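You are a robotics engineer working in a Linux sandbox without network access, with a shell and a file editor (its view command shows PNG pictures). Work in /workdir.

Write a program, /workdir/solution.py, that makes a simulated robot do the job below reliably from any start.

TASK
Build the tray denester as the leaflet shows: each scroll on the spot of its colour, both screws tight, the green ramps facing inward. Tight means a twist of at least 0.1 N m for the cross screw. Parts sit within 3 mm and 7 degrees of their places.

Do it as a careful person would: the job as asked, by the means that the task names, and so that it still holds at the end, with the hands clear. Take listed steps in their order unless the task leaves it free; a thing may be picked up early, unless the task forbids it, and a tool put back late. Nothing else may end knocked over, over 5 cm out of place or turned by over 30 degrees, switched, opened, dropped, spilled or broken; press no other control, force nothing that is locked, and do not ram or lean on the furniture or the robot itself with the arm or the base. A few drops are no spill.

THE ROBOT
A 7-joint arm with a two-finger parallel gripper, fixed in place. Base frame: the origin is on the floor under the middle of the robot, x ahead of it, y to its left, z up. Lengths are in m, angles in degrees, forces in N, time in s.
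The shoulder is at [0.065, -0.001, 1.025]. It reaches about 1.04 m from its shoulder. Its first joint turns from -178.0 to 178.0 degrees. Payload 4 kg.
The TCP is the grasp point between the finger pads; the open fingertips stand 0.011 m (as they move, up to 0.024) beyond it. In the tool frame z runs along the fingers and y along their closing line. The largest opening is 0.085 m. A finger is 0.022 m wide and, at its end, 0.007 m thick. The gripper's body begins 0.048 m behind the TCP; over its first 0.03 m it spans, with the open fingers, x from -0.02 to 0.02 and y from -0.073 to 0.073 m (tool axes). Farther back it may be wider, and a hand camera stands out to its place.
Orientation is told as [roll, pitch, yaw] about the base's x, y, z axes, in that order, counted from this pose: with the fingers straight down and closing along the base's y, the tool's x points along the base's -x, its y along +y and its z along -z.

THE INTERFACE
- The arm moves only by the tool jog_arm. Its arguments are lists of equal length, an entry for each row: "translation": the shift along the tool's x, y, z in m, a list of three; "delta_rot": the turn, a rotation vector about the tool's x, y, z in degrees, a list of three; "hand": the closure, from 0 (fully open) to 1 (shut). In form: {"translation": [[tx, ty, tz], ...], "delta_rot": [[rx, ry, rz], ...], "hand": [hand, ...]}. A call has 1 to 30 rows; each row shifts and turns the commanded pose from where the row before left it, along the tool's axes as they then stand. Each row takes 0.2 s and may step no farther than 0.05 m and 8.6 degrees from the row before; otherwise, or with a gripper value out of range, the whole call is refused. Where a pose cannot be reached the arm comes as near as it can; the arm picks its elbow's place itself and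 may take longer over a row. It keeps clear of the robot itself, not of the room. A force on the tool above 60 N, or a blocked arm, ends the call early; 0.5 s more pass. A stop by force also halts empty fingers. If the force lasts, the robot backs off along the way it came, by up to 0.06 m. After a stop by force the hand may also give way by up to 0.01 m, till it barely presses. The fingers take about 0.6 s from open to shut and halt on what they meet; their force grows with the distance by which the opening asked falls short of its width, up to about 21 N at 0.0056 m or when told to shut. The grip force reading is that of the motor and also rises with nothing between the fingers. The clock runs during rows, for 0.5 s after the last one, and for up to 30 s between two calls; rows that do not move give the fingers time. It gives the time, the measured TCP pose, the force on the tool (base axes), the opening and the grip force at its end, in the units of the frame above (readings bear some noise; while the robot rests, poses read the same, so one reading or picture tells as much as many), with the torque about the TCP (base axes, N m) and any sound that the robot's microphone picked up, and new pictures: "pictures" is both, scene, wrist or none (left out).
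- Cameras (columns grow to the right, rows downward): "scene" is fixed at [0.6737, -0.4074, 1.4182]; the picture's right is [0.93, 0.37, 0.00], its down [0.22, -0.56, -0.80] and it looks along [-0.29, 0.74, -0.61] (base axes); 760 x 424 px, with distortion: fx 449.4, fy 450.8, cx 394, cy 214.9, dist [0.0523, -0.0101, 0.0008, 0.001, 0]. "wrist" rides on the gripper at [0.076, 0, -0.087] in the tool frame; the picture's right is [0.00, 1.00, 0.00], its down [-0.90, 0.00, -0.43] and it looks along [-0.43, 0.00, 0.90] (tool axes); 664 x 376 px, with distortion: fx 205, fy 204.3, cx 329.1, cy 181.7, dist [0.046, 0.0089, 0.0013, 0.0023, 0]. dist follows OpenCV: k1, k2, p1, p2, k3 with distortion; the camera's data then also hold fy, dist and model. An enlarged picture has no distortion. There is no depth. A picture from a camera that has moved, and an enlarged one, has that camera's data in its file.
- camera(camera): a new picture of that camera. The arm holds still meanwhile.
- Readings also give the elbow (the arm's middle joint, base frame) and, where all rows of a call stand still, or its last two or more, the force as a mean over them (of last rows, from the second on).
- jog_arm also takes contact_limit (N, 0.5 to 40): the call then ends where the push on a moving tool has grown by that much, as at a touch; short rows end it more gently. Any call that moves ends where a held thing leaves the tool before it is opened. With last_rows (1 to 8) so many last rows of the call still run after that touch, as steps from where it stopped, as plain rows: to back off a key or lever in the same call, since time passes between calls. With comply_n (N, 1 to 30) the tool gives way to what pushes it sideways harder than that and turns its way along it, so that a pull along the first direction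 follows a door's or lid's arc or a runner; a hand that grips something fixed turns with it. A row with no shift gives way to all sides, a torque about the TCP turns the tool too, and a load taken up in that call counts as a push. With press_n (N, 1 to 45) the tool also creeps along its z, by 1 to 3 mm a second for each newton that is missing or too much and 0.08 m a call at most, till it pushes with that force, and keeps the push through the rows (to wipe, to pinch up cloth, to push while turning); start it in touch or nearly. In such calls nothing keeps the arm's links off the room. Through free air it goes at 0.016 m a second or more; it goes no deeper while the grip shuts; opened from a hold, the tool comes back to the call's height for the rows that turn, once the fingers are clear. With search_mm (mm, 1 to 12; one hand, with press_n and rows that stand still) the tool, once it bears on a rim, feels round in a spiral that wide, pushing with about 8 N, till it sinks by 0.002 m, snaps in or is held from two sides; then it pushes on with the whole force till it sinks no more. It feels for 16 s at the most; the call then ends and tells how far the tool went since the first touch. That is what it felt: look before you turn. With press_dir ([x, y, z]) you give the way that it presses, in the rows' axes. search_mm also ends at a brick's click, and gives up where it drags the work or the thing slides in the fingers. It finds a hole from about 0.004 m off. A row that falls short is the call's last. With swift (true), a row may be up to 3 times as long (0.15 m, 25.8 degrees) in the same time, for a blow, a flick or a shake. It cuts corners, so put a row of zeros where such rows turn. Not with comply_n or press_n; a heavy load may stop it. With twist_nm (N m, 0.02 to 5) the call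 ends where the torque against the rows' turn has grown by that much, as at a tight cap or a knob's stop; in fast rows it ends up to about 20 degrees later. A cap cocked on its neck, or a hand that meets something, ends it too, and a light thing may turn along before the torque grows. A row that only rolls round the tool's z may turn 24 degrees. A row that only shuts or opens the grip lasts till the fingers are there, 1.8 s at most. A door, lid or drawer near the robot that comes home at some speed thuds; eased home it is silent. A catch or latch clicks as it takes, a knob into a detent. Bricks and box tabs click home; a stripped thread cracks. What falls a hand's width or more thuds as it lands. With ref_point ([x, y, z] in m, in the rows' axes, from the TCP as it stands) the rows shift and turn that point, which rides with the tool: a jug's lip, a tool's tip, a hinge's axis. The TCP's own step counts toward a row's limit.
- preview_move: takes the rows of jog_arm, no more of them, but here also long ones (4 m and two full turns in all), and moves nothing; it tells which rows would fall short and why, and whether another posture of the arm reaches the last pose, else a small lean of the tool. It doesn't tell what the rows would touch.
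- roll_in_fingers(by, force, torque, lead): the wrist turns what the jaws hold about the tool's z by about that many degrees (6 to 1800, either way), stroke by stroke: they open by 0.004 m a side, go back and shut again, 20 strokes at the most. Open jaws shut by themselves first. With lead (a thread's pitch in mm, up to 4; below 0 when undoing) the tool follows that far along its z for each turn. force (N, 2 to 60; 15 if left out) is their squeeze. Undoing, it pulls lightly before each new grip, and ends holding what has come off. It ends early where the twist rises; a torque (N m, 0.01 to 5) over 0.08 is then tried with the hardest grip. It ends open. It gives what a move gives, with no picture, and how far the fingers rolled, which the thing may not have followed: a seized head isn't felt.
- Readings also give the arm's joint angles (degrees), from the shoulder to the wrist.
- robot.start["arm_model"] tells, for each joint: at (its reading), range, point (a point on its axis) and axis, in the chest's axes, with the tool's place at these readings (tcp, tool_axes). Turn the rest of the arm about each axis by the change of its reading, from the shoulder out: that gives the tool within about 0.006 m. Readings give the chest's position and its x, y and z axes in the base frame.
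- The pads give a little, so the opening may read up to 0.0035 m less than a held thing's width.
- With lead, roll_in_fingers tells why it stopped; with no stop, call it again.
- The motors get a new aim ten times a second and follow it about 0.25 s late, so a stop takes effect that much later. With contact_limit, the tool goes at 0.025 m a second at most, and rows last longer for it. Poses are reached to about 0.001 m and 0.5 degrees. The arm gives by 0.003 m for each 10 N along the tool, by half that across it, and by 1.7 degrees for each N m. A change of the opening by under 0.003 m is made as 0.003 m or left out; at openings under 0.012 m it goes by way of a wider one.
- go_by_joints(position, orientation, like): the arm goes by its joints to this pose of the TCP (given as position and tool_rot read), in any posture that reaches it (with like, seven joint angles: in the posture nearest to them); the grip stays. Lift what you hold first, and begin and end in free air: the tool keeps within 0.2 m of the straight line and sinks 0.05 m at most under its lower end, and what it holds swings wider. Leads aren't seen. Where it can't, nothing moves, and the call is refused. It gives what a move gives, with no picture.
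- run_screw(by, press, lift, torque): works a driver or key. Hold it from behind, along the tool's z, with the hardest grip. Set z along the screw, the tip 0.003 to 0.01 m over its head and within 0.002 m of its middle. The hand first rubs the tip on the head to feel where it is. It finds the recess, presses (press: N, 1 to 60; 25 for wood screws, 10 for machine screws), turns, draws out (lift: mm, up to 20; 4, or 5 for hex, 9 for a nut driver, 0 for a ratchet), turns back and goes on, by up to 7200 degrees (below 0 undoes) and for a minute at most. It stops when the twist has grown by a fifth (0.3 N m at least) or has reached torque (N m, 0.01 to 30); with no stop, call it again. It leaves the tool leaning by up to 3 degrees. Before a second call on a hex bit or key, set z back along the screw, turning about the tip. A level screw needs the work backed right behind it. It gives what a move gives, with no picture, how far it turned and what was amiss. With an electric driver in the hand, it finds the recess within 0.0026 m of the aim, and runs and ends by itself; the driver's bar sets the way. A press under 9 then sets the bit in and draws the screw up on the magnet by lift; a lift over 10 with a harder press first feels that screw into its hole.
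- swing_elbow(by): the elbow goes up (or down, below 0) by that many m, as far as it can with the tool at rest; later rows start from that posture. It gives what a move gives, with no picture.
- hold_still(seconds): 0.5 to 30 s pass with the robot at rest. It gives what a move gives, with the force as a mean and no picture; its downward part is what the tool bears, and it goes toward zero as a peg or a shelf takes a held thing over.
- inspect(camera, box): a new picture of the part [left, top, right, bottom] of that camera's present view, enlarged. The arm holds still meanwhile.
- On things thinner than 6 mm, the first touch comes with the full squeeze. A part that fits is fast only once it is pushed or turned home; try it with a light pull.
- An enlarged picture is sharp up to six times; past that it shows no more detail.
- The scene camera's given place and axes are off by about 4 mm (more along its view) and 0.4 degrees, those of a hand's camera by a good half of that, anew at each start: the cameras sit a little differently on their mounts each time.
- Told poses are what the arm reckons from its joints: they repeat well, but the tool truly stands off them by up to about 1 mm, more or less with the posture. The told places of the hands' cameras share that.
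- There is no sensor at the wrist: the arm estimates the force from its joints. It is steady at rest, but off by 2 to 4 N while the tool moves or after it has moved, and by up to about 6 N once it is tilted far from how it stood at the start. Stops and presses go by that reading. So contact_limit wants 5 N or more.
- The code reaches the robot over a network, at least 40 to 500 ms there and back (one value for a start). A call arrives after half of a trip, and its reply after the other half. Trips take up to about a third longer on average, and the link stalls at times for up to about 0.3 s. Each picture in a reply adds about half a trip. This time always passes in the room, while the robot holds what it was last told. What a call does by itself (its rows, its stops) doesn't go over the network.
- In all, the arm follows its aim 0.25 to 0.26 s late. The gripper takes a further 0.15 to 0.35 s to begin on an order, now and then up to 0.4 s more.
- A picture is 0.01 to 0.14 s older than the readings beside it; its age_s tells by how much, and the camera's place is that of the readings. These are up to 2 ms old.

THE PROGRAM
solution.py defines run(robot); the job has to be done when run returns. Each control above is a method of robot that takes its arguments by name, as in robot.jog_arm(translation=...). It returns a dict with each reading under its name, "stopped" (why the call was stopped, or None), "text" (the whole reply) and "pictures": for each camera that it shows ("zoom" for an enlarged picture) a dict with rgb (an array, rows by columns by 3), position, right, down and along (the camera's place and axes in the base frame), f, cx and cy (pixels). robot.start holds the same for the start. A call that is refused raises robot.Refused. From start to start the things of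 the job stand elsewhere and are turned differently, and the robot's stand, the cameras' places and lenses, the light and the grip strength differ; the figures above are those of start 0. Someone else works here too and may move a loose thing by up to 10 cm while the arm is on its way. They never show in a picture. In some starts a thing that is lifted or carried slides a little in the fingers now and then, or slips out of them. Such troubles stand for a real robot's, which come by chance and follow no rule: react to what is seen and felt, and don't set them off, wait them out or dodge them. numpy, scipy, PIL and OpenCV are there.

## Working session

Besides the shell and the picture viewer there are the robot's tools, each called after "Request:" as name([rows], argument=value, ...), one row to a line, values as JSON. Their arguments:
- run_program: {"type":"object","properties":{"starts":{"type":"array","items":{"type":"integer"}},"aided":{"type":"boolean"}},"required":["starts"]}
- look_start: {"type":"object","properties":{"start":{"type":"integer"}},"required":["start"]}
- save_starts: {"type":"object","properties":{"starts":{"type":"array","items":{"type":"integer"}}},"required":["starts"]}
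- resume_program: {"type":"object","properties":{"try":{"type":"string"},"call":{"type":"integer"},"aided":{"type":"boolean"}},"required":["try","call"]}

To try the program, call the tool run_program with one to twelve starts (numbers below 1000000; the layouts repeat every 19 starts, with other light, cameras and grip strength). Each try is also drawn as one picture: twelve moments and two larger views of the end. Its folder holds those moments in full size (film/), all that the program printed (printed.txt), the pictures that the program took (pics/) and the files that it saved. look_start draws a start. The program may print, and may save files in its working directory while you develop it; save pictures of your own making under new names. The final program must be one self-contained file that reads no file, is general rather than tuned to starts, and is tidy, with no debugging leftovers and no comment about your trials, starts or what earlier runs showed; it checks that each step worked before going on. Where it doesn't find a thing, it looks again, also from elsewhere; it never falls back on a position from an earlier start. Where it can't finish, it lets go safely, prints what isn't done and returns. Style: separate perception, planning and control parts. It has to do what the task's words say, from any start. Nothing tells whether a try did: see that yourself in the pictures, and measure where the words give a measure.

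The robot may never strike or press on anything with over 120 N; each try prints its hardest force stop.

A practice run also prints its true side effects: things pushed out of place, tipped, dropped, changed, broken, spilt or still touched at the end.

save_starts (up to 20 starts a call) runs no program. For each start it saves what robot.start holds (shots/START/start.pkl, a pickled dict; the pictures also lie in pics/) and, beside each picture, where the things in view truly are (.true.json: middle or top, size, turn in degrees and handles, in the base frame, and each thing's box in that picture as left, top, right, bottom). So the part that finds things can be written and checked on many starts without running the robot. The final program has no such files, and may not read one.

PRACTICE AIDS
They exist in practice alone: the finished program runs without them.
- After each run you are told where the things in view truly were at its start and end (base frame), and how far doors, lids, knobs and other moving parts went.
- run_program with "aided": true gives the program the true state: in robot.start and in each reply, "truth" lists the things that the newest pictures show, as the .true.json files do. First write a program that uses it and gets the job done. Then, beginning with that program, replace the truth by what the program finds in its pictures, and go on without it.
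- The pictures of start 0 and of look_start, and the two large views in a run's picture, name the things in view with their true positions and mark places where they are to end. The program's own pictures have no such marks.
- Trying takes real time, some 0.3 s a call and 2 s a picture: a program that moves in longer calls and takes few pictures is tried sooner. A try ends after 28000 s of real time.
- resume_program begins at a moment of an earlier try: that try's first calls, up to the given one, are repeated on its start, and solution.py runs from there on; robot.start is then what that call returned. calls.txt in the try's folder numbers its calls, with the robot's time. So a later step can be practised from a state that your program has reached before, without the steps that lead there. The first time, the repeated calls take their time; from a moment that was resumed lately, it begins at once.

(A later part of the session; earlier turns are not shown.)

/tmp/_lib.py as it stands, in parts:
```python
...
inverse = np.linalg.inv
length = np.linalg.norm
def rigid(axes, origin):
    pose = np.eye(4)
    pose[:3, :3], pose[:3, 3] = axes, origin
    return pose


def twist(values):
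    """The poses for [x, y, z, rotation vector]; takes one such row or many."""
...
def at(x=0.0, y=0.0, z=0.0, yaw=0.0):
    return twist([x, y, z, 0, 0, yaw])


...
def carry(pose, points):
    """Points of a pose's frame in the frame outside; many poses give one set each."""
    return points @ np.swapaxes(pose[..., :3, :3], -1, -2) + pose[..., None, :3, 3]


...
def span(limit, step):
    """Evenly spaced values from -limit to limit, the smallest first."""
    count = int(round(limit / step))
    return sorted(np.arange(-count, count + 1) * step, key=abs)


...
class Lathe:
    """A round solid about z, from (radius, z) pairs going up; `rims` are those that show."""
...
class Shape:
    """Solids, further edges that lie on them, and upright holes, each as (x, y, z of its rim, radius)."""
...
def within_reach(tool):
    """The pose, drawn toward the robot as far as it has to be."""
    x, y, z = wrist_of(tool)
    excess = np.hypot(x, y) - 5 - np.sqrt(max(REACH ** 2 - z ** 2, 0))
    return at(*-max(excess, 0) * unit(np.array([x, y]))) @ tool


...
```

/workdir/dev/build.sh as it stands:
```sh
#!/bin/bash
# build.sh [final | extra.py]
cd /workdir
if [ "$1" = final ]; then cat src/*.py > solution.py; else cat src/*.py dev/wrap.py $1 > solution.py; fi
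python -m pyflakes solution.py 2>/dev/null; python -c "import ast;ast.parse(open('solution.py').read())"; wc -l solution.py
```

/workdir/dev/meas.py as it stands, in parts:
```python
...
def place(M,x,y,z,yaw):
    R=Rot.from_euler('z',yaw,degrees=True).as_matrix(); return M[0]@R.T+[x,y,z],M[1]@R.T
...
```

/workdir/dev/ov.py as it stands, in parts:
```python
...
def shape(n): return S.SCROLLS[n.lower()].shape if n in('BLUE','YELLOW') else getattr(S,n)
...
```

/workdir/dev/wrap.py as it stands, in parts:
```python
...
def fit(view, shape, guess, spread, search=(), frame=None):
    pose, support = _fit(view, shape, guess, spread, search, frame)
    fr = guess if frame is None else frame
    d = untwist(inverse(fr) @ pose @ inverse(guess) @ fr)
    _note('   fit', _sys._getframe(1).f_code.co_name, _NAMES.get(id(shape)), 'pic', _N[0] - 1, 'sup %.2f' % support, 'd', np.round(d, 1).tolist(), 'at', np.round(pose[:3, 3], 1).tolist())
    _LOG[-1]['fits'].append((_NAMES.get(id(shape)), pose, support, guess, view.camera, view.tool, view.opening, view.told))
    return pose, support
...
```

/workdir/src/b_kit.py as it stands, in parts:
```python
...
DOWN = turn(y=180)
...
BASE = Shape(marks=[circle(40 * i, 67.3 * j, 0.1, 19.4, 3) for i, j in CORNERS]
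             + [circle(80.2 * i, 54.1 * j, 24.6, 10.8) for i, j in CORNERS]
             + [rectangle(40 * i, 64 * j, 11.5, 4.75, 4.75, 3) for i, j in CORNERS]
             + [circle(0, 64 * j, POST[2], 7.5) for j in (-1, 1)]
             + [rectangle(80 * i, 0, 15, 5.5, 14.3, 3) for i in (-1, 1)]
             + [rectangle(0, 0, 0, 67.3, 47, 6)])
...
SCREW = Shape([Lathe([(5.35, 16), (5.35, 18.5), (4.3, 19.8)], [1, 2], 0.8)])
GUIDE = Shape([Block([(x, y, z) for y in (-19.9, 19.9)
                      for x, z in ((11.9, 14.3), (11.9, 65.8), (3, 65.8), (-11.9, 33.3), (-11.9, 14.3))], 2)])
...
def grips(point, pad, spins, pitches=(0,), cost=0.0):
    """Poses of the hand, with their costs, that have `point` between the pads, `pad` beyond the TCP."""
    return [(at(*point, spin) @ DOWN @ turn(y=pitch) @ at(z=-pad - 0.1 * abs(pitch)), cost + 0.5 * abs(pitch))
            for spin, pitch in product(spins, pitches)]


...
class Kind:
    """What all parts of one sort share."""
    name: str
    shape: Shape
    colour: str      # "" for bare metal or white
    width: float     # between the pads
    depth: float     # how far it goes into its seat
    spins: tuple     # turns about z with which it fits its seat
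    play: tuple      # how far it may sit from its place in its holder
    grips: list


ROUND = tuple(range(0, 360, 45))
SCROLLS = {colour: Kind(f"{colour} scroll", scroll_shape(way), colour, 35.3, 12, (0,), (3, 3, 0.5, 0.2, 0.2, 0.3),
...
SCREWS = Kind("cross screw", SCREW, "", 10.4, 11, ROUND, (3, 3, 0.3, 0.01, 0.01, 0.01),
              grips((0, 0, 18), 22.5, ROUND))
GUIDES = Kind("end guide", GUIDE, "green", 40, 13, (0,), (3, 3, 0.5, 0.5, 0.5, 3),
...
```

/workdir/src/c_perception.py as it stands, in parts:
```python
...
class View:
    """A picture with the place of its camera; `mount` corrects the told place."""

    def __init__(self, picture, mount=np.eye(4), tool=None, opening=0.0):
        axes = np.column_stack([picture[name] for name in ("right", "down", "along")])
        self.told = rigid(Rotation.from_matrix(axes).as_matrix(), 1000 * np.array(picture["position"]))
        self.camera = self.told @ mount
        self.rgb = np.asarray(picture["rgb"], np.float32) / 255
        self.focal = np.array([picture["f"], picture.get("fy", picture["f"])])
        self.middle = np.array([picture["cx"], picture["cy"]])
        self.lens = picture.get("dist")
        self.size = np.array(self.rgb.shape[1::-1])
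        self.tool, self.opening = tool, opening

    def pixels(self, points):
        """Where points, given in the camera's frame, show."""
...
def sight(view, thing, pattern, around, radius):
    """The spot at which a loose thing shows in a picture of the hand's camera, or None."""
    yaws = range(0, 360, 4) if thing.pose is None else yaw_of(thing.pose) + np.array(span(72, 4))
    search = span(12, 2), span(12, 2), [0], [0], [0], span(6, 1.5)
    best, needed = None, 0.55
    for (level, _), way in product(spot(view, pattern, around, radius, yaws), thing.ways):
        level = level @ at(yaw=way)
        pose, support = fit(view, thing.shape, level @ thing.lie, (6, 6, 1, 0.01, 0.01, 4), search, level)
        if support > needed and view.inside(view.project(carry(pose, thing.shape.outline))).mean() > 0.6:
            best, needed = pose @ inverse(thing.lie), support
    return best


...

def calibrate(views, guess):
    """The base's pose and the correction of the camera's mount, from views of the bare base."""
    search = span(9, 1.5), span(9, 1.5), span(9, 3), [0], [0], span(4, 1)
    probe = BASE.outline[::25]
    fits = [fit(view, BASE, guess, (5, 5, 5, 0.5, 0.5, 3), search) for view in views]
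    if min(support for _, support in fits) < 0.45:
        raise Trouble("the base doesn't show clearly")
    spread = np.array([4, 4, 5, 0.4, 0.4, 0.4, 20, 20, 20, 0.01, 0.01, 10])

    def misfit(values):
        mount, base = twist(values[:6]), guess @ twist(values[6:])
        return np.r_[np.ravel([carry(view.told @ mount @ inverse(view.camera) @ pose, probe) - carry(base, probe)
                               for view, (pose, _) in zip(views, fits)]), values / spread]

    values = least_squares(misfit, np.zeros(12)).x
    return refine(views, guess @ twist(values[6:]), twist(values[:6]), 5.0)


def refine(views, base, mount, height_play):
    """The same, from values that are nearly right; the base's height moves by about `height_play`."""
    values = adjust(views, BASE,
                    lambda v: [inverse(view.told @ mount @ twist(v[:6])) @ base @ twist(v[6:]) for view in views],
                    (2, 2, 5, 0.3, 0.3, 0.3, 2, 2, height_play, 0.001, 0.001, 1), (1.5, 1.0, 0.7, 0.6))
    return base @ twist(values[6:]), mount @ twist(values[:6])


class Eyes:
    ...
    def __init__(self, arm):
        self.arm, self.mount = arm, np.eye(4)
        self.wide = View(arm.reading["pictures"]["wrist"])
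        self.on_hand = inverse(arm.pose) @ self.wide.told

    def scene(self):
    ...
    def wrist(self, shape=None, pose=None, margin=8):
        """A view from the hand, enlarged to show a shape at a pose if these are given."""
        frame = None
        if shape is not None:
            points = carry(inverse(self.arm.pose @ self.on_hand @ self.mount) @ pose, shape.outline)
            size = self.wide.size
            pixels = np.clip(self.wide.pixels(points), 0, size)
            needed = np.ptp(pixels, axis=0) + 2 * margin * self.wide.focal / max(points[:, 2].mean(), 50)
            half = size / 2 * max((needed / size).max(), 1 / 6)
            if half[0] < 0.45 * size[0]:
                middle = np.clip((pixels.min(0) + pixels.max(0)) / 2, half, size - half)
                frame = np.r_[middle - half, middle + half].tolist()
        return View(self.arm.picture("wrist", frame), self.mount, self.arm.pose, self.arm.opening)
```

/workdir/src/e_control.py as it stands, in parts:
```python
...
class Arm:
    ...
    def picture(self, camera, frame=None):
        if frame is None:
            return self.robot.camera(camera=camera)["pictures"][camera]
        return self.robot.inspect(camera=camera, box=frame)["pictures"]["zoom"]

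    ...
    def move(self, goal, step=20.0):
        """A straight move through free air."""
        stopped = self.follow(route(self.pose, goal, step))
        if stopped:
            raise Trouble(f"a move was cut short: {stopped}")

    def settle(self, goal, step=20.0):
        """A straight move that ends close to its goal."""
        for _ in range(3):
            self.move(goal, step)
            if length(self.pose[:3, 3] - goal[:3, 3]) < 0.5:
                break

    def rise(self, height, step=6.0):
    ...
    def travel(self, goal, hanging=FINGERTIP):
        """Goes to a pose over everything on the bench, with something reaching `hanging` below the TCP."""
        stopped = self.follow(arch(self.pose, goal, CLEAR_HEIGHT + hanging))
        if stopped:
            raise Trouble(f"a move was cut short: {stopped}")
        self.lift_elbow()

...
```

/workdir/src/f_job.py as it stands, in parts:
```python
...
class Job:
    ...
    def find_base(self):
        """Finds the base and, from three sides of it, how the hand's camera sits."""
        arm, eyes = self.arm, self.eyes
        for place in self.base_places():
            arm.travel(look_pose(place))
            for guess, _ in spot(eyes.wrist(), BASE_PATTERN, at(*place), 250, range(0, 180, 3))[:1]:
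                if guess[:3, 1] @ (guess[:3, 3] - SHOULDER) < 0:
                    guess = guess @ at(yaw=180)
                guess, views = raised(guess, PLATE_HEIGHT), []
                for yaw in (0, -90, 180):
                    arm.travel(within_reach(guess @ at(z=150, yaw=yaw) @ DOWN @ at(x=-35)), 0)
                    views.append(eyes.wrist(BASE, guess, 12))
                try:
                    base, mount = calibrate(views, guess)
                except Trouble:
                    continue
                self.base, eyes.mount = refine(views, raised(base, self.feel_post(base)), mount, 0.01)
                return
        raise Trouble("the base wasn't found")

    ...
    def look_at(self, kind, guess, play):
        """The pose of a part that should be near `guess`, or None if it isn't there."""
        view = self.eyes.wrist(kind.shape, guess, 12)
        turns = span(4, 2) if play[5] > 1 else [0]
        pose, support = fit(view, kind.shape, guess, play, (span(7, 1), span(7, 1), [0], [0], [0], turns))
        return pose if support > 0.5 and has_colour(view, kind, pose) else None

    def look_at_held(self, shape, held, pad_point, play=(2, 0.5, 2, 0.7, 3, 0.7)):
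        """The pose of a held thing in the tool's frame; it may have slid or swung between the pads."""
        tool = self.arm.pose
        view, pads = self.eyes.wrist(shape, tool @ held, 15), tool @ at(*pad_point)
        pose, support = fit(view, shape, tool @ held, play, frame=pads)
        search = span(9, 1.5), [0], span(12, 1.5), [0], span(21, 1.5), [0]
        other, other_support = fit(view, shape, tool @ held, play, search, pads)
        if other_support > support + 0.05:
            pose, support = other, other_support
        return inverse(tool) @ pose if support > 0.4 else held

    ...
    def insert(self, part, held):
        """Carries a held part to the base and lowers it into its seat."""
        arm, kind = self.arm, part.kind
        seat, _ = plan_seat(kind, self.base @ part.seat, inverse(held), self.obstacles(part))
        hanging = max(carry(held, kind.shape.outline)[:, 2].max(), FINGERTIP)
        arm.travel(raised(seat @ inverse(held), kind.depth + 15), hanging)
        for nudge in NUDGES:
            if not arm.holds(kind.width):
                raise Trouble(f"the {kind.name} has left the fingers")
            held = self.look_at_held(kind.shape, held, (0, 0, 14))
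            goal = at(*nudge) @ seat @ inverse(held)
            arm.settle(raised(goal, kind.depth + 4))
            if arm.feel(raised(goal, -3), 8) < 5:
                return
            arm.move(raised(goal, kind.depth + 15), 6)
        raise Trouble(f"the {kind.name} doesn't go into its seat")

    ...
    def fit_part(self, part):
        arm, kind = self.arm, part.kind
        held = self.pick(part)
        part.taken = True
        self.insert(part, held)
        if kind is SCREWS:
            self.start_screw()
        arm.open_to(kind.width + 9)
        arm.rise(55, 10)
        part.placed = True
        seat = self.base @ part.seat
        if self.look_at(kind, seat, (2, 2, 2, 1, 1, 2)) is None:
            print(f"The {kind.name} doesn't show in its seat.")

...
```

```bash
cd /workdir; python - <<'E'
import re
def sub(f,a,b,n=1):
    s=open(f).read(); assert s.count(a)>=1,(f,a); open(f,'w').write(s.replace(a,b))
P='src/c_perception.py'
sub(P,'''    """A picture with the place of its camera; `mount` corrects the told place."""

    def __init__(self, picture, mount=np.eye(4), tool=None, opening=0.0):
        axes = np.column_stack([picture[name] for name in ("right", "down", "along")])
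        self.told = rigid(Rotation.from_matrix(axes).as_matrix(), 1000 * np.array(picture["position"]))
        self.camera = self.told @ mount
''','''    """A picture with its camera's pose: the told one, or that of `mount` on the hand at `tool`."""

    def __init__(self, picture, tool=None, mount=None, opening=0.0):
        if tool is None:
            axes = np.column_stack([picture[name] for name in ("right", "down", "along")])
            self.camera = rigid(Rotation.from_matrix(axes).as_matrix(), 1000 * np.array(picture["position"]))
        else:
            self.camera = tool @ mount
''')
sub(P,'''def calibrate(views, guess):
    """The base's pose and the correction of the camera's mount, from views of the bare base."""''','''def calibrate(views, guess, mount):
    """The base's pose and the camera's pose on the hand, from views of the bare base."""''')
sub(P,'''        mount, base = twist(values[:6]), guess @ twist(values[6:])
        return np.r_[np.ravel([carry(view.told @ mount @ inverse(view.camera) @ pose, probe) - carry(base, probe)
                               for view, (pose, _) in zip(views, fits)]), values / spread]
''','''        on_hand, base = mount @ twist(values[:6]), guess @ twist(values[6:])
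        return np.r_[np.ravel([carry(view.tool @ on_hand @ inverse(view.camera) @ pose, probe) - carry(base, probe)
                               for view, (pose, _) in zip(views, fits)]), values / spread]
''')
sub(P,"return refine(views, guess @ twist(values[6:]), twist(values[:6]), 5.0)","return refine(views, guess @ twist(values[6:]), mount @ twist(values[:6]), 5.0)")
sub(P,"inverse(view.told @ mount @ twist(v[:6]))","inverse(view.tool @ mount @ twist(v[:6]))")
sub(P,'''        self.arm, self.mount = arm, np.eye(4)
        self.wide = View(arm.reading["pictures"]["wrist"])
        self.on_hand = inverse(arm.pose) @ self.wide.told
''','''        self.arm, self.wide = arm, View(arm.reading["pictures"]["wrist"])
        self.mount = inverse(arm.pose) @ self.wide.camera
''')
sub(P,"self.arm.pose @ self.on_hand @ self.mount","self.arm.pose @ self.mount")
sub(P,"self.mount, self.arm.pose, self.arm.opening)","self.arm.pose, self.mount, self.arm.opening)")
sub(P,"(6, 6, 1, 0.01, 0.01, 4)","(6, 6, 0.01, 0.01, 0.01, 4)")
K='src/b_kit.py'
sub(K,'''GUIDE = Shape(''','''WHOLE_SCREW = Shape(SCREW.solids + [Lathe([(2.5, 0), (3, 0.5), (3, 16)], [1], 0.8)])
GUIDE = Shape(''')
sub(K,'''    grips: list

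''','''    grips: list
    whole: Shape = None  # its shape in the hand, where more of it shows there

''')
sub(K,"grips((0, 0, 18), 22.5, ROUND))","grips((0, 0, 18), 22.5, ROUND), WHOLE_SCREW)")
J='src/f_job.py'
sub(J,'''                for yaw in (0, -90, 180):
                    arm.travel(within_reach(guess @ at(z=150, yaw=yaw) @ DOWN @ at(x=-35)), 0)
                    views.append(eyes.wrist(BASE, guess, 12))
                try:
                    base, mount = calibrate(views, guess)''','''                for yaw, height in ((0, 85), (0, 200), (-90, 140), (180, 200), (180, 85)):
                    arm.move(within_reach(guess @ at(z=height, yaw=yaw) @ DOWN @ at(x=-35)), 30)
                    views.append(eyes.wrist(BASE, guess, 12))
                try:
                    base, mount = calibrate(views, guess, eyes.mount)''')
sub(J,'''        search = span(9, 1.5), [0], span(12, 1.5), [0], span(21, 1.5), [0]
        other, other_support = fit(view, shape, tool @ held, play, search, pads)
        if other_support > support + 0.05:
            pose, support = other, other_support
''','''        if support < 0.8:
            search = span(9, 1.5), [0], span(12, 1.5), [0], span(21, 1.5), [0]
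            other, other_support = fit(view, shape, tool @ held, play, search, pads)
            if other_support > support + 0.08:
                pose, support = other, other_support
''')
sub(J,"held = self.look_at_held(kind.shape, held, (0, 0, 14))","held = self.look_at_held(kind.whole or kind.shape, held, (0, 0, 14))")
sub(J,"carry(held, kind.shape.outline)[:, 2].max()","carry(held, (kind.whole or kind.shape).outline)[:, 2].max()")
sub(J,"self.look_at(kind, seat, (2, 2, 2, 1, 1, 2))","self.look_at(kind, seat, np.maximum(kind.play, (0, 0, 2, 0, 0, 0)))")
C='src/e_control.py'
sub(C,'''        for _ in range(3):
            self.move(goal, step)
            if length(self.pose[:3, 3] - goal[:3, 3]) < 0.5:
                break
''','''        self.move(goal, step)
        if length(self.pose[:3, 3] - goal[:3, 3]) > 0.8:
            self.move(goal, step)
''')
sub(C,"> 25:","> 35:")
sub('dev/wrap.py',", view.told))","))")
E
dev/build.sh
```

```text
1242 solution.py
```

Request:
run_program(starts=[0,1,2])

```text
start 0: the program ran to its end; ended at 1064 s after 373 calls; force stops 0; side effects: none; picture: runs/022_start0/film.png
truly, at the start (base frame, m): blue scroll middle [0.107, 0.606, 0.784], turned -45.0 degrees; blue scroll middle [0.248, 0.467, 0.784], turned -45.0 degrees; yellow scroll middle [0.154, 0.56, 0.784], turned -45.0 degrees; yellow scroll middle [0.201, 0.513, 0.784], turned -45.0 degrees; guide rod middle [0.156, 0.656, 0.813], turned -45.0 degrees; guide rod middle [0.203, 0.61, 0.813], turned -45.0 degrees; guide rod middle [0.25, 0.563, 0.813], turned -45.0 degrees; guide rod middle [0.297, 0.517, 0.813], turned -45.0 degrees; bearing bar middle [0.547, 0.17, 0.772], turned -51.0 degrees; end guide middle [0.66, 0.141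, 0.795], turned -51.0 degrees; bearing bar middle [0.634, 0.063, 0.772], turned -51.0 degrees; end guide middle [0.704, 0.087, 0.795], turned -51.0 degrees; top frame middle [0.32, 0.682, 0.757], turned -53.0 degrees; cross screw middle [0.581, 0.238, 0.771], turned -51.0 degrees; cross screw middle [0.616, 0.196, 0.771], turned -51.0 degrees; parts board middle [0.202, 0.561, 0.75], turned -45.0 degrees
truly, at the end (base frame, m): blue scroll middle [0.418, 0.418, 0.794], turned -45.0 degrees; blue scroll middle [0.565, 0.451, 0.794], turned -45.0 degrees; yellow scroll middle [0.474, 0.361, 0.794], turned -45.0 degrees; yellow scroll middle [0.508, 0.508, 0.794], turned -45.0 degrees; guide rod middle [0.397, 0.453, 0.84], turned -45.0 degrees; guide rod middle [0.51, 0.34, 0.841], turned -45.0 degrees; guide rod middle [0.473, 0.53, 0.841], turned -45.0 degrees; guide rod middle [0.586, 0.416, 0.841], turned -45.0 degrees; bearing bar middle [0.537, 0.48, 0.81], turned 135.0 degrees; end guide middle [0.435, 0.492, 0.805], turned 135.0 degrees; bearing bar middle [0.445, 0.389, 0.81], turned 135.0 degrees; end guide middle [0.547, 0.378, 0.805], turned -45.0 degrees; top frame middle [0.491, 0.435, 0.899], turned -45.0 degrees; cross screw middle [0.537, 0.48, 0.809], turned 110.0 degrees; cross screw middle [0.446, 0.39, 0.809], turned 118.0 degrees; leaflet middle [0.642, 0.652, 0.873], turned -43.0 degrees
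longer 4.405261408520573 [ -0.56969881  -0.5223225  167.69576386] 0.4502794037091679
run None 716.0 7.448568105910795
run None 716.0 5.3207517065890215
run the twist has grown 50.0 0.8289827980390783
longer 3.5739867291629253 [ -2.25953661  -0.20817203 168.02599529] 1.0079456717055508
run None 513.0 8.385201804309872
run None 726.0 6.0966434509889496
run the twist has grown 212.0 0.8193256843851486
real 1137 s, robot 1064 s, placed 15, pictures 81

start 1: the program ran to its end; ended at 1034 s after 364 calls; force stops 0; side effects: none; picture: runs/022_start1/film.png
truly, at the start (base frame, m): blue scroll middle [0.486, 0.501, 0.784], turned -86.0 degrees; blue scroll middle [0.499, 0.304, 0.784], turned -86.0 degrees; yellow scroll middle [0.49, 0.435, 0.784], turned -86.0 degrees; yellow scroll middle [0.494, 0.37, 0.784], turned -86.0 degrees; guide rod middle [0.556, 0.506, 0.813], turned -86.0 degrees; guide rod middle [0.56, 0.44, 0.813], turned -86.0 degrees; guide rod middle [0.564, 0.374, 0.813], turned -86.0 degrees; guide rod middle [0.569, 0.308, 0.813], turned -86.0 degrees; bearing bar middle [0.523, -0.224, 0.772], turned -87.0 degrees; end guide middle [0.597, -0.314, 0.795], turned -87.0 degrees; bearing bar middle [0.53, -0.362, 0.772], turned -87.0 degrees; end guide middle [0.601, -0.384, 0.795], turned -87.0 degrees; top frame middle [0.753, 0.371, 0.757], turned -105.0 degrees; cross screw middle [0.591, -0.19, 0.771], turned -87.0 degrees; cross screw middle [0.594, -0.245, 0.771], turned -87.0 degrees; parts board middle [0.527, 0.405, 0.75], turned -86.0 degrees
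truly, at the end (base frame, m): blue scroll middle [0.591, 0.101, 0.794], turned -90.0 degrees; blue scroll middle [0.719, 0.021, 0.794], turned -90.0 degrees; yellow scroll middle [0.591, 0.021, 0.794], turned -90.0 degrees; yellow scroll middle [0.718, 0.1, 0.794], turned -90.0 degrees; guide rod middle [0.601, 0.14, 0.841], turned -90.0 degrees; guide rod middle [0.601, -0.02, 0.841], turned -90.0 degrees; guide rod middle [0.709, 0.14, 0.841], turned -90.0 degrees; guide rod middle [0.709, -0.02, 0.841], turned -90.0 degrees; bearing bar middle [0.719, 0.06, 0.81], turned 91.0 degrees; end guide middle [0.655, 0.14, 0.805], turned 90.0 degrees; bearing bar middle [0.591, 0.061, 0.81], turned 90.0 degrees; end guide middle [0.655, -0.02, 0.805], turned -90.0 degrees; top frame middle [0.655, 0.06, 0.899], turned -90.0 degrees; cross screw middle [0.719, 0.06, 0.812], turned -92.0 degrees; cross screw middle [0.591, 0.06, 0.809], turned 104.0 degrees; leaflet middle [0.918, 0.01, 0.873], turned -90.0 degrees
longer 4.652153491093259 [-6.87045655e-01 -1.16492801e-01  1.67047742e+02] 0.10810080576342883
run the bit has left its recess 163.0 1.8147994470961066
run it turns freely and follows no thread 443.0 5.305700155584532
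longer 8.274644877696005 [-4.88790959e+00  9.51064827e-02  1.63025169e+02] 3.0330970684228404
run None 806.0 8.137273987516096
run None 736.0 6.065735192640204
run the twist has grown 20.0 0.794956859295894
real 1015 s, robot 1034 s, placed 15, pictures 81

start 2: the program ran to its end; ended at 780 s after 398 calls; force stops 0; side effects: none; picture: runs/022_start2/film.png
truly, at the start (base frame, m): blue scroll middle [0.027, 0.59, 0.784], turned -44.0 degrees; blue scroll middle [0.169, 0.452, 0.784], turned -44.0 degrees; yellow scroll middle [0.074, 0.544, 0.784], turned -44.0 degrees; yellow scroll middle [0.121, 0.498, 0.784], turned -44.0 degrees; guide rod middle [0.075, 0.64, 0.813], turned -44.0 degrees; guide rod middle [0.123, 0.594, 0.813], turned -44.0 degrees; guide rod middle [0.17, 0.548, 0.813], turned -44.0 degrees; guide rod middle [0.217, 0.502, 0.813], turned -44.0 degrees; bearing bar middle [0.496, 0.123, 0.772], turned -44.0 degrees; end guide middle [0.612, 0.108, 0.795], turned -44.0 degrees; bearing bar middle [0.594, 0.027, 0.772], turned -44.0 degrees; end guide middle [0.662, 0.059, 0.795], turned -44.0 degrees; top frame middle [0.317, 0.626, 0.757], turned -50.0 degrees; cross screw middle [0.523, 0.195, 0.771], turned -44.0 degrees; cross screw middle [0.562, 0.157, 0.771], turned -44.0 degrees; parts board middle [0.122, 0.546, 0.75], turned -44.0 degrees
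truly, at the end (base frame, m): blue scroll middle [0.382, 0.382, 0.794], turned -44.0 degrees; blue scroll middle [0.529, 0.416, 0.794], turned -45.0 degrees; yellow scroll middle [0.439, 0.325, 0.794], turned -45.0 degrees; yellow scroll middle [0.473, 0.473, 0.794], turned -45.0 degrees; guide rod middle [0.361, 0.418, 0.841], turned -45.0 degrees; guide rod middle [0.474, 0.305, 0.841], turned -45.0 degrees; guide rod middle [0.438, 0.494, 0.84], turned -45.0 degrees; guide rod middle [0.551, 0.381, 0.841], turned -45.0 degrees; bearing bar middle [0.501, 0.444, 0.81], turned 135.0 degrees; end guide middle [0.399, 0.456, 0.805], turned 135.0 degrees; bearing bar middle [0.41, 0.354, 0.81], turned 134.0 degrees; end guide middle [0.513, 0.343, 0.805], turned -45.0 degrees; top frame middle [0.456, 0.399, 0.899], turned -45.0 degrees; cross screw middle [0.501, 0.445, 0.813], turned 173.0 degrees; cross screw middle [0.445, 0.389, 0.744], turned -33.0 degrees; cross screwdriver middle [0.347, 0.455, 0.768], turned -39.0 degrees
The cross screw doesn't show in its seat.
longer 4.974255365179488 [-4.67739565e-01 -5.98122094e-02  1.66724474e+02] 0.26588397889050164
run the bit has left its recess 125.0 4.5385610555615585
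run the bit has slid off the head 0.0 -5.126516514125569
longer 5.423746369630294 [ 10.21985291  -0.75123214 165.47642513] -3.134837999005025
run the twist has grown 0.0 21.586063795463815
run no touch within 4 cm 0.0 -15.133891258219933
real 824 s, robot 780 s, placed 15, pictures 87
```

```bash
cd /workdir; ls runs | tail -4; grep -n 'pick_driver' runs/022_start0/log.txt | head -2; sed -n '/open_to<pick_driver/,/open_to<tighten_screws/p' runs/022_start1/log.txt | cut -c1-230
```

```text
021_start0
022_start0
022_start1
022_start2
179:179 t392  open_to<pick_driver [444.5, 390.3, 902.1] [1.0, 1.2, -104.9] w44.6 F [0.6, 1.0, -0.5] j3,7 -28.8 13.8   
183:183 t405  travel<pick_driver [760.1, 220.5, 837.6] [-3.2, 0.0, 99.5] w44.6 F [0.0, 1.7, 0.8] j3,7 -3.6 -98.7   
182 t436  open_to<pick_driver [590.6, 60.0, 897.4] [-1.4, 0.0, 86.4] w44.6 F [0.7, -0.2, -2.1] j3,7 49.8 -72.7   
184 t442  travel<locate [659.7, -261.0, 983.0] [0.3, -0.2, 156.3] w44.9 F [0.3, 1.2, -0.1] j3,7 32.9 8.8   
   fit sight DRIVER pic 43 sup 0.71 d [3.0, 0.7, -0.0, 0.0, -0.0, -0.9] at [775.3, -182.3, 747.1]
   fit sight DRIVER pic 43 sup 0.27 d [13.3, -1.0, 0.0, -0.0, -0.0, -1.2] at [626.0, -474.7, 747.1]
186 t449  travel<pick_driver [705.2, -320.0, 837.4] [-2.9, -0.2, 63.3] w44.9 F [0.6, 0.1, -0.2] j3,7 39.3 -80.6   
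187 t450 swing_elbow lift_elbow<travel<pick_driver [705.3, -320.1, 838.0] [-3.0, -0.2, 63.3] w44.9 F [0.0, 0.2, -0.6] j3,7 32.4 -82.0   
   fit pick_driver DRIVER pic 44 sup 0.59 d [0.4, -0.2, -0.2, 0.0, 0.1, 0.0] at [775.6, -182.0, 746.6]
189 t452  move<settle [704.3, -321.1, 804.1] [-3.1, 0.1, 63.3] w44.6 F [0.7, 0.0, 0.6] j3,7 32.0 -81.0   
190 t456  feel<grasp [705.3, -321.0, 766.9] [-3.1, 0.1, 63.2] w44.6 F [0.6, 0.4, 0.2] j3,7 31.4 -80.5   
191 t458  open_to<grasp [705.2, -321.3, 767.2] [-3.1, 0.1, 63.2] w32.7 F [1.2, 1.3, 0.8] j3,7 31.4 -80.5   
192 t460  move<rise [705.5, -321.8, 799.3] [-3.1, 0.2, 63.2] w32.7 F [0.4, 0.9, -1.3] j3,7 31.6 -81.3   
193 t465  travel<swing_driver [685.1, -156.3, 970.0] [-20.8, -10.7, 150.2] w32.7 F [0.8, -0.6, -0.6] j3,7 17.8 -6.1   
194 t470  travel<swing_driver [655.7, 77.9, 971.0] [-0.2, 57.7, -90.7] w32.7 F [2.1, 1.5, 0.1] j3,7 -16.7 115.2   
195 t472  move<settle [655.0, 78.2, 915.5] [-0.2, 57.8, -90.8] w32.7 F [1.8, 1.2, 1.7] j3,7 -16.9 119.9   
196 t474  move<swing_driver [654.1, 58.7, 915.1] [-0.2, 57.8, -90.3] w32.7 F [1.5, 3.2, -0.5] j3,7 -16.7 120.2   
197 t480  swing_driver<tighten_screws [654.1, 6.8, 937.9] [0.3, -0.5, -90.4] w31.7 F [0.5, 0.3, -1.0] j3,7 7.7 92.1   
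198 t482  move<rise [654.0, 6.1, 999.7] [0.1, 0.0, -90.4] w31.7 F [0.2, 0.5, -2.2] j3,7 7.3 91.9   
199 t484  move<tighten [718.5, 42.5, 995.9] [0.0, -0.1, -90.4] w31.7 F [-0.2, -0.1, -1.2] j3,7 7.0 87.7   
   fit look_at_held DRIVER pic 45 sup 0.55 d [-0.0, -0.2, 0.3, 0.4, -0.1, 0.0] at [718.4, 41.5, 828.9]
   fit look_at_held DRIVER pic 45 sup 0.61 d [2.0, -0.7, -0.5, 0.1, -2.0, 0.0] at [718.4, 38.4, 829.7]
201 t486  move<settle [719.1, 41.2, 990.5] [0.1, 0.0, -90.4] w31.7 F [-0.4, 0.3, -0.1] j3,7 6.9 87.8   
202 t487  move<settle [719.2, 42.9, 990.7] [0.1, 0.0, -90.4] w31.7 F [-0.3, 0.7, -0.8] j3,7 6.9 87.7   
203 t489  feel<tighten [718.7, 42.5, 987.2] [0.1, 0.0, -90.4] w31.7 F [-0.7, 0.9, 1.7] j3,7 6.8 87.7 STOP stopped in row 5: the force on the tool changed by as much as was asked; the commanded pose now lies on the ro  
>> longer 4.652153491093259 [-6.87045655e-01 -1.16492801e-01  1.67047742e+02] 0.10810080576342883
204 t491  move<rise [718.8, 42.5, 997.6] [0.1, 0.0, -90.4] w31.7 F [0.6, 1.5, -1.3] j3,7 6.8 87.6   
205 t492  move<settle [719.1, 59.7, 996.1] [0.1, 0.0, -90.4] w31.7 F [0.4, 1.0, 0.3] j3,7 6.7 86.1   
207 t515 run_screw tighten<tighten_screws [713.8, 62.7, 989.0] [0.2, 1.0, 83.3] w31.7 F [-0.1, 0.9, 1.0] j3,7 31.8 -94.5 STOP the bit has left its recess  turned 163.0
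       0]] | turned: 163.0 | stopped: the bit has left its recess
>> run the bit has left its recess 163.0 1.8147994470961066
208 t517  move<rise [713.7, 62.0, 997.5] [0.2, 1.0, 83.2] w31.7 F [0.1, 0.2, -1.7] j3,7 31.7 -95.1   
209 t523  move<settle [719.2, 60.3, 994.9] [-0.1, -0.1, -90.7] w31.7 F [-0.3, 1.1, -0.6] j3,7 5.5 85.4   
210 t524  move<settle [719.1, 60.0, 995.9] [-0.1, 0.0, -90.1] w31.7 F [-0.5, 0.8, -0.8] j3,7 5.4 85.9   
212 t558 run_screw tighten<tighten_screws [710.8, 51.6, 992.4] [0.5, 2.2, 33.2] w31.7 F [0.4, 0.7, -2.0] j3,7 17.3 -147.6 STOP it turns freely and follows no thread  turned 443.0
       0]] | turned: 443.0 | stopped: it turns freely and follows no thread
>> run it turns freely and follows no thread 443.0 5.305700155584532
213 t560  move<rise [711.1, 50.7, 1000.7] [0.5, 2.1, 33.2] w31.7 F [0.4, 0.0, -1.5] j3,7 21.9 -146.9   
214 t564  move<tighten [650.9, 47.1, 999.6] [0.8, -0.5, 151.8] w31.7 F [1.0, 0.8, -1.4] j3,7 1.8 -32.2   
215 t569  move<tighten [591.2, 43.8, 996.7] [0.0, -0.3, -90.1] w31.7 F [0.0, 0.8, -0.6] j3,7 -25.3 74.4   
   fit look_at_held DRIVER pic 48 sup 0.51 d [0.4, -0.0, -1.0, -0.1, -0.8, -0.0] at [591.2, 40.4, 830.7]
   fit look_at_held DRIVER pic 48 sup 0.60 d [3.8, -0.3, -3.8, -0.2, -2.9, -0.0] at [591.3, 38.1, 833.7]
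217 t571  move<settle [591.4, 46.2, 986.9] [-0.2, 0.2, -90.3] w31.7 F [1.1, 1.4, 0.4] j3,7 -25.3 74.1   
218 t572  move<settle [589.7, 47.6, 986.9] [0.5, 0.0, -90.3] w31.7 F [0.5, 0.5, -0.4] j3,7 -25.4 73.7   
219 t574  feel<tighten [590.0, 47.8, 986.8] [0.6, 0.0, -90.3] w31.7 F [-0.7, 0.6, 0.8] j3,7 -25.3 73.6 STOP stopped in row 3: the force on the tool changed by as much as was asked; the commanded pose now lies on the ro  
>> longer 8.274644877696005 [-4.88790959e+00  9.51064827e-02  1.63025169e+02] 3.0330970684228404
220 t576  move<rise [591.1, 47.3, 997.0] [-0.1, 0.1, -90.3] w31.7 F [0.2, -0.1, -1.6] j3,7 -25.4 74.2   
221 t577  move<settle [591.3, 65.7, 995.7] [0.2, -0.4, -90.9] w31.7 F [0.8, -0.3, -1.2] j3,7 -25.0 71.3   
223 t632 run_screw tighten<tighten_screws [588.6, 61.0, 995.0] [-0.4, 2.0, 16.7] w31.7 F [-0.3, 0.4, -1.8] j3,7 2.7 -169.2   turned 806.0
       0]] | turned: 806.0
>> run None 806.0 8.137273987516096
224 t634  move<rise [588.2, 60.7, 1004.7] [-0.4, 1.9, 16.7] w31.7 F [-0.9, 0.8, -1.5] j3,7 2.8 -169.2   
225 t638  move<settle [590.5, 62.9, 998.4] [1.0, -0.6, 143.2] w31.7 F [-0.5, 0.8, -1.1] j3,7 -26.8 -54.8   
226 t642  move<settle [591.9, 65.8, 994.4] [-0.2, 0.0, -90.2] w31.7 F [0.4, 0.9, -1.3] j3,7 -56.3 58.1   
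227 t644  move<settle [590.6, 62.8, 995.5] [0.2, 0.3, -90.4] w31.7 F [0.8, 0.3, -1.3] j3,7 -56.6 58.2   
229 t695 run_screw tighten<tighten_screws [589.4, 59.3, 992.9] [0.0, 2.8, 45.4] w31.7 F [-0.3, 0.1, -1.1] j3,7 1.2 -141.7   turned 736.0
       0]] | turned: 736.0
>> run None 736.0 6.065735192640204
230 t696  move<rise [589.0, 59.2, 1002.1] [0.0, 2.7, 45.4] w31.7 F [-0.6, 1.5, -1.9] j3,7 1.3 -141.7   
231 t704  move<settle [591.0, 65.4, 995.3] [0.2, -0.1, -90.4] w31.7 F [-0.3, 0.7, -0.5] j3,7 -51.3 60.0   
233 t720 run_screw tighten<tighten_screws [590.8, 58.9, 987.6] [-0.2, 3.2, -165.0] w31.7 F [-0.8, 0.7, -1.0] j3,7 -31.6 -4.6 STOP the twist has grown  turned 20.0
       0]] | turned: 20.0 | stopped: the twist has grown
>> run the twist has grown 20.0 0.794956859295894
234 t722  move<rise [591.0, 58.3, 996.6] [-0.3, 3.2, -165.0] w31.7 F [0.3, 0.2, -1.1] j3,7 -31.7 -4.2   
235 t725  move<swing_driver [655.5, 103.2, 989.5] [0.0, 2.2, -90.7] w31.7 F [-1.1, 0.4, -0.6] j3,7 -45.6 63.4   
236 t727  move<settle [655.4, 102.9, 934.5] [0.0, 2.1, -90.3] w31.7 F [0.3, 0.0, 0.3] j3,7 -44.5 62.1   
237 t729  move<swing_driver [655.7, 122.7, 935.5] [0.0, 2.1, -90.3] w31.7 F [-0.4, 0.6, -0.6] j3,7 -44.1 60.6   
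238 t735  swing_driver<tighten_screws [655.2, 176.4, 908.8] [0.0, 57.8, -90.5] w31.7 F [0.5, 1.7, -1.0] j3,7 -70.4 84.7   
239 t737  move<rise [655.8, 177.7, 972.6] [-0.1, 57.3, -90.1] w31.7 F [1.9, 1.7, -0.5] j3,7 -71.9 81.2   
240 t742  travel<tighten_screws [686.8, -147.3, 969.8] [-14.9, -11.7, 135.9] w31.7 F [0.2, 0.3, 0.2] j3,7 -24.7 -31.7   
241 t747  travel<tighten_screws [703.3, -319.1, 796.5] [-3.2, -0.2, 63.0] w31.7 F [0.0, 0.8, -0.2] j3,7 -9.5 -93.3   
242 t750  feel<tighten_screws [706.8, -316.7, 766.1] [-3.0, 0.1, 63.4] w31.7 F [-1.3, 0.9, 1.0] j3,7 -8.8 -93.3 STOP stopped in row 13: the force on the tool changed by as much as was asked; the commanded pose now lies on the r  
243 t752  open_to<tighten_screws [706.9, -316.7, 766.1] [-3.0, 0.1, 63.4] w44.9 F [-0.7, 0.5, 0.8] j3,7 -8.8 -93.3   
```

```bash
cd /workdir; for s in 0 1 2; do echo == $s; grep -E 'look_at_held|^base|SOUND' runs/022_start$s/log.txt | cut -c1-125; done
```

```text
== 0
   fit look_at_held BLUE pic 10 sup 0.80 d [-0.4, 1.0, -0.2, 0.3, -0.2, -0.0] at [565.1, 452.8, 796.6]
   fit look_at_held YELLOW pic 14 sup 0.75 d [-0.2, -0.1, -0.0, 0.3, -0.4, -0.0] at [508.7, 508.2, 795.7]
   fit look_at_held YELLOW pic 14 sup 0.66 d [-1.0, 0.1, 0.7, 0.0, -5.4, 0.0] at [511.2, 508.0, 795.0]
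   fit look_at_held YELLOW pic 18 sup 0.79 d [0.2, 0.0, -0.2, 0.1, -0.3, -0.0] at [474.5, 362.8, 795.3]
   fit look_at_held YELLOW pic 18 sup 0.79 d [0.2, 0.0, -0.2, 0.2, -0.3, -0.0] at [474.5, 362.8, 795.3]
   fit look_at_held BLUE pic 22 sup 0.82 d [0.0, -0.1, -0.0, 0.0, -0.2, -0.0] at [417.4, 416.8, 797.2]
   fit look_at_held BAR pic 27 sup 0.91 d [0.1, -0.3, 0.2, 0.0, -0.2, 0.2] at [536.4, 479.6, 832.8]
   fit look_at_held BAR pic 31 sup 0.93 d [0.4, 2.1, -0.1, 0.1, -0.2, 0.1] at [448.4, 392.8, 832.0]
   fit look_at_held WHOLE_SCREW pic 35 sup 0.91 d [0.5, 0.9, -0.3, -0.0, -1.3, -0.0] at [537.3, 479.4, 829.5]
   fit look_at_held WHOLE_SCREW pic 39 sup 0.90 d [0.5, 0.9, -0.3, 0.1, -1.5, -0.0] at [445.9, 389.2, 829.5]
   fit look_at_held DRIVER pic 44 sup 0.69 d [0.5, 0.1, 0.7, 0.6, -0.5, 0.0] at [548.8, 466.5, 828.0]
   fit look_at_held DRIVER pic 44 sup 0.69 d [0.2, 0.0, 1.4, 0.6, -0.4, 0.0] at [548.9, 466.4, 827.3]
   fit look_at_held DRIVER pic 48 sup 0.66 d [-0.2, -0.1, 0.3, -0.1, -0.6, -0.0] at [460.6, 376.2, 829.1]
   fit look_at_held DRIVER pic 48 sup 0.66 d [-0.2, -0.1, 0.3, -0.1, -0.6, -0.0] at [460.6, 376.2, 829.1]
   fit look_at_held GUIDE pic 54 sup 0.71 d [-0.8, 0.6, 1.0, 0.3, 1.4, 0.1] at [435.2, 491.3, 796.9]
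   fit look_at_held GUIDE pic 54 sup 0.72 d [-1.1, 0.5, 1.5, 0.2, 1.9, 0.0] at [435.1, 491.3, 796.5]
   fit look_at_held GUIDE pic 58 sup 0.77 d [-0.5, -0.1, 0.1, 0.0, 0.8, 0.0] at [547.5, 377.9, 798.5]
   fit look_at_held GUIDE pic 58 sup 0.77 d [-0.3, -0.0, -0.2, 0.1, 0.6, 0.0] at [547.5, 377.9, 798.7]
   fit look_at_held ROD pic 62 sup 0.63 d [-0.0, 1.4, 0.6, -0.2, 1.0, 0.0] at [588.7, 415.5, 808.8]
   fit look_at_held ROD pic 62 sup 0.48 d [-9.5, 0.3, 13.0, -1.0, 8.3, 0.1] at [591.6, 417.8, 797.5]
   fit look_at_held ROD pic 66 sup 0.83 d [-0.3, 1.1, 0.6, 0.2, 1.1, 0.0] at [474.0, 531.3, 808.2]
   fit look_at_held ROD pic 70 sup 0.78 d [-0.5, 1.1, 1.1, 0.4, 0.9, -0.1] at [509.7, 340.8, 808.1]
   fit look_at_held ROD pic 70 sup 0.76 d [-3.1, 1.0, 3.9, 0.4, 2.1, -0.0] at [509.4, 340.6, 805.4]
   fit look_at_held ROD pic 74 sup 0.81 d [-0.7, 0.3, 0.6, 0.1, 0.9, 0.0] at [397.3, 453.9, 809.8]
   fit look_at_held FRAME pic 79 sup 0.59 d [0.3, 0.6, 1.2, -0.5, -0.0, 0.2] at [491.0, 435.5, 925.0]
   fit look_at_held FRAME pic 79 sup 0.61 d [0.2, 0.7, 0.6, -0.2, -0.0, 0.1] at [491.1, 435.5, 925.3]
base [491.27, 434.95, 769.9, 0.0, -0.0, -45.222] mount [78.367, 4.105, -91.521, -20.264, -20.604, 88.377]
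== 1
   fit look_at_held BLUE pic 10 sup 0.91 d [-0.1, -0.4, -0.5, -0.1, -0.2, 0.0] at [719.3, 19.7, 798.7]
   fit look_at_held YELLOW pic 14 sup 0.84 d [0.1, -0.0, -0.4, 0.1, -0.2, -0.0] at [720.0, 99.0, 795.7]
   fit look_at_held YELLOW pic 18 sup 0.84 d [-0.0, -0.1, -0.2, -0.1, -0.2, -0.0] at [592.7, 21.1, 798.3]
   fit look_at_held BLUE pic 22 sup 0.87 d [0.0, -0.4, -0.4, -0.1, -0.1, 0.0] at [591.7, 100.1, 798.0]
   fit look_at_held BAR pic 28 sup 0.93 d [-0.0, -0.5, -0.3, -0.0, -0.1, 0.0] at [719.7, 59.0, 834.5]
   fit look_at_held BAR pic 32 sup 0.95 d [-0.0, -0.8, -0.3, -0.1, 0.0, 0.1] at [592.0, 59.9, 834.4]
   fit look_at_held WHOLE_SCREW pic 36 sup 0.89 d [0.4, -1.0, -0.4, -0.1, -1.3, -0.0] at [719.6, 60.0, 831.7]
   fit look_at_held WHOLE_SCREW pic 40 sup 0.94 d [0.5, -0.4, -0.7, -0.2, -1.3, -0.0] at [590.4, 61.1, 831.9]
   fit look_at_held DRIVER pic 45 sup 0.55 d [-0.0, -0.2, 0.3, 0.4, -0.1, 0.0] at [718.4, 41.5, 828.9]
   fit look_at_held DRIVER pic 45 sup 0.61 d [2.0, -0.7, -0.5, 0.1, -2.0, 0.0] at [718.4, 38.4, 829.7]
   fit look_at_held DRIVER pic 48 sup 0.51 d [0.4, -0.0, -1.0, -0.1, -0.8, -0.0] at [591.2, 40.4, 830.7]
   fit look_at_held DRIVER pic 48 sup 0.60 d [3.8, -0.3, -3.8, -0.2, -2.9, -0.0] at [591.3, 38.1, 833.7]
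   fit look_at_held GUIDE pic 54 sup 0.78 d [-1.0, -1.1, 0.5, -0.2, 0.6, 0.1] at [657.1, 140.1, 799.6]
   fit look_at_held GUIDE pic 54 sup 0.74 d [-1.3, -1.1, 0.9, -0.1, 1.0, 0.1] at [657.1, 140.1, 799.3]
   fit look_at_held GUIDE pic 58 sup 0.97 d [-0.9, -0.5, 0.7, -0.3, 1.0, 0.0] at [654.9, -19.9, 798.4]
   fit look_at_held ROD pic 62 sup 0.84 d [-0.1, 0.1, 0.0, -0.0, 0.5, -0.0] at [711.0, -20.1, 810.0]
   fit look_at_held ROD pic 66 sup 0.80 d [-0.1, -0.3, 0.0, -0.1, 0.4, -0.0] at [711.9, 139.3, 810.6]
   fit look_at_held ROD pic 66 sup 0.80 d [0.8, -0.2, -1.0, -0.1, 0.1, -0.0] at [712.2, 139.3, 811.6]
   fit look_at_held ROD pic 70 sup 0.84 d [0.1, -0.9, -0.4, -0.1, 0.3, 0.0] at [602.0, -19.8, 811.2]
   fit look_at_held ROD pic 74 sup 0.86 d [-0.2, -0.2, 0.3, 0.0, 0.7, 0.0] at [602.6, 140.7, 809.8]
   fit look_at_held FRAME pic 79 sup 0.76 d [-0.3, -0.1, -1.3, 0.9, 0.3, -0.1] at [654.0, 59.2, 928.2]
   fit look_at_held FRAME pic 79 sup 0.76 d [-0.3, -0.1, -1.2, 0.8, 0.3, -0.1] at [654.0, 59.2, 928.1]
base [655.201, 59.741, 770.5, -0.0, -0.0, -90.37] mount [74.52, 1.674, -86.522, -19.847, -19.694, 88.461]
== 2
   fit look_at_held BLUE pic 10 sup 0.86 d [-0.4, -0.9, -0.1, -0.2, 0.1, -0.0] at [529.0, 417.2, 798.4]
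   fit look_at_held BLUE pic 11 sup 0.86 d [-0.0, -0.1, 0.0, 0.1, -0.1, 0.0] at [527.3, 417.5, 796.7]
   fit look_at_held BLUE pic 12 sup 0.86 d [0.0, -0.0, -0.0, 0.0, -0.0, 0.0] at [527.9, 418.7, 797.0]
   fit look_at_held BLUE pic 13 sup 0.88 d [-0.0, -0.0, 0.0, 0.0, 0.0, 0.0] at [529.4, 418.0, 796.7]
   fit look_at_held YELLOW pic 17 sup 0.87 d [-0.6, -0.8, -0.2, -0.1, 0.1, -0.0] at [472.7, 473.2, 795.8]
   fit look_at_held YELLOW pic 18 sup 0.88 d [0.0, -0.1, -0.0, 0.1, 0.1, -0.0] at [471.0, 474.3, 797.3]
   fit look_at_held YELLOW pic 19 sup 0.88 d [-0.0, 0.0, -0.0, -0.1, -0.1, -0.0] at [470.6, 474.9, 797.6]
   fit look_at_held YELLOW pic 20 sup 0.85 d [0.0, -0.0, 0.0, 0.0, 0.0, -0.0] at [472.8, 474.1, 797.7]
   fit look_at_held YELLOW pic 24 sup 0.88 d [-0.5, -0.6, -0.4, -0.1, 0.1, -0.0] at [438.1, 325.8, 797.1]
   fit look_at_held BLUE pic 28 sup 0.88 d [-0.3, -1.1, -0.2, -0.3, 0.2, -0.0] at [381.0, 380.4, 798.4]
   fit look_at_held BAR pic 33 sup 0.96 d [-1.0, -1.6, -0.2, -0.1, 0.2, -0.0] at [499.3, 443.2, 834.1]
   fit look_at_held BAR pic 37 sup 0.96 d [-0.3, -1.7, -0.0, -0.2, 0.2, 0.1] at [409.4, 353.7, 831.4]
   fit look_at_held WHOLE_SCREW pic 41 sup 0.94 d [0.1, -0.3, -0.9, 0.1, -1.0, 0.0] at [500.4, 445.3, 829.4]
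   fit look_at_held WHOLE_SCREW pic 45 sup 0.74 d [-1.0, -1.0, -0.1, 0.2, -0.2, 0.0] at [408.3, 354.1, 830.2]
   fit look_at_held WHOLE_SCREW pic 45 sup 0.85 d [-8.5, -1.0, 8.3, 0.0, 6.4, 0.0] at [405.2, 351.1, 822.0]
   fit look_at_held WHOLE_SCREW pic 46 sup 0.88 d [-0.3, -0.5, 0.5, 0.2, -1.0, 0.2] at [408.3, 354.2, 829.4]
   fit look_at_held WHOLE_SCREW pic 47 sup 0.90 d [-0.2, -0.1, 0.5, -0.1, -0.3, 0.0] at [409.0, 354.4, 828.9]
   fit look_at_held DRIVER pic 52 sup 0.55 d [0.2, -0.3, 0.1, 0.3, -0.3, 0.0] at [513.0, 432.0, 827.9]
   fit look_at_held DRIVER pic 52 sup 0.62 d [-2.6, -0.7, 5.5, 0.2, 0.5, -0.0] at [513.5, 431.6, 822.5]
   fit look_at_held DRIVER pic 55 sup 0.62 d [2.2, -0.6, -1.5, 0.1, 1.4, -0.0] at [417.9, 345.8, 829.9]
   fit look_at_held DRIVER pic 55 sup 0.77 d [1.4, -0.9, -1.0, -0.1, 3.4, 0.0] at [414.7, 349.1, 829.6]
   fit look_at_held GUIDE pic 60 sup 0.64 d [-0.8, -0.8, 0.1, 0.4, 0.3, -0.1] at [399.1, 457.3, 800.1]
   fit look_at_held GUIDE pic 60 sup 0.71 d [-2.6, -0.7, 2.5, -0.0, 2.5, 0.0] at [398.8, 457.1, 797.9]
   fit look_at_held GUIDE pic 64 sup 0.95 d [-1.6, -1.1, 1.4, -0.3, 1.0, 0.0] at [511.8, 345.5, 797.3]
   fit look_at_held ROD pic 68 sup 0.85 d [-0.1, -1.3, -0.6, -0.5, 0.3, -0.0] at [549.6, 381.0, 809.1]
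   fit look_at_held ROD pic 72 sup 0.85 d [0.4, -0.3, -0.1, -0.3, 0.2, -0.0] at [437.4, 495.7, 809.9]
   fit look_at_held ROD pic 76 sup 0.90 d [-1.2, -0.7, 0.6, -0.5, 0.6, -0.0] at [473.6, 305.5, 808.2]
   fit look_at_held ROD pic 80 sup 0.82 d [0.1, -1.0, -0.5, -0.3, 0.4, 0.0] at [359.8, 418.3, 808.6]
   fit look_at_held FRAME pic 85 sup 0.65 d [-0.9, -0.8, -0.6, 0.4, 0.3, 0.1] at [456.0, 399.1, 924.5]
   fit look_at_held FRAME pic 85 sup 0.62 d [-0.4, -1.2, 2.3, -1.2, 0.1, 0.3] at [455.6, 399.1, 923.1]
base [455.084, 400.407, 769.801, 0.001, 0.0, -44.954] mount [74.28, -1.137, -90.421, -20.048, -19.672, 88.446]
```

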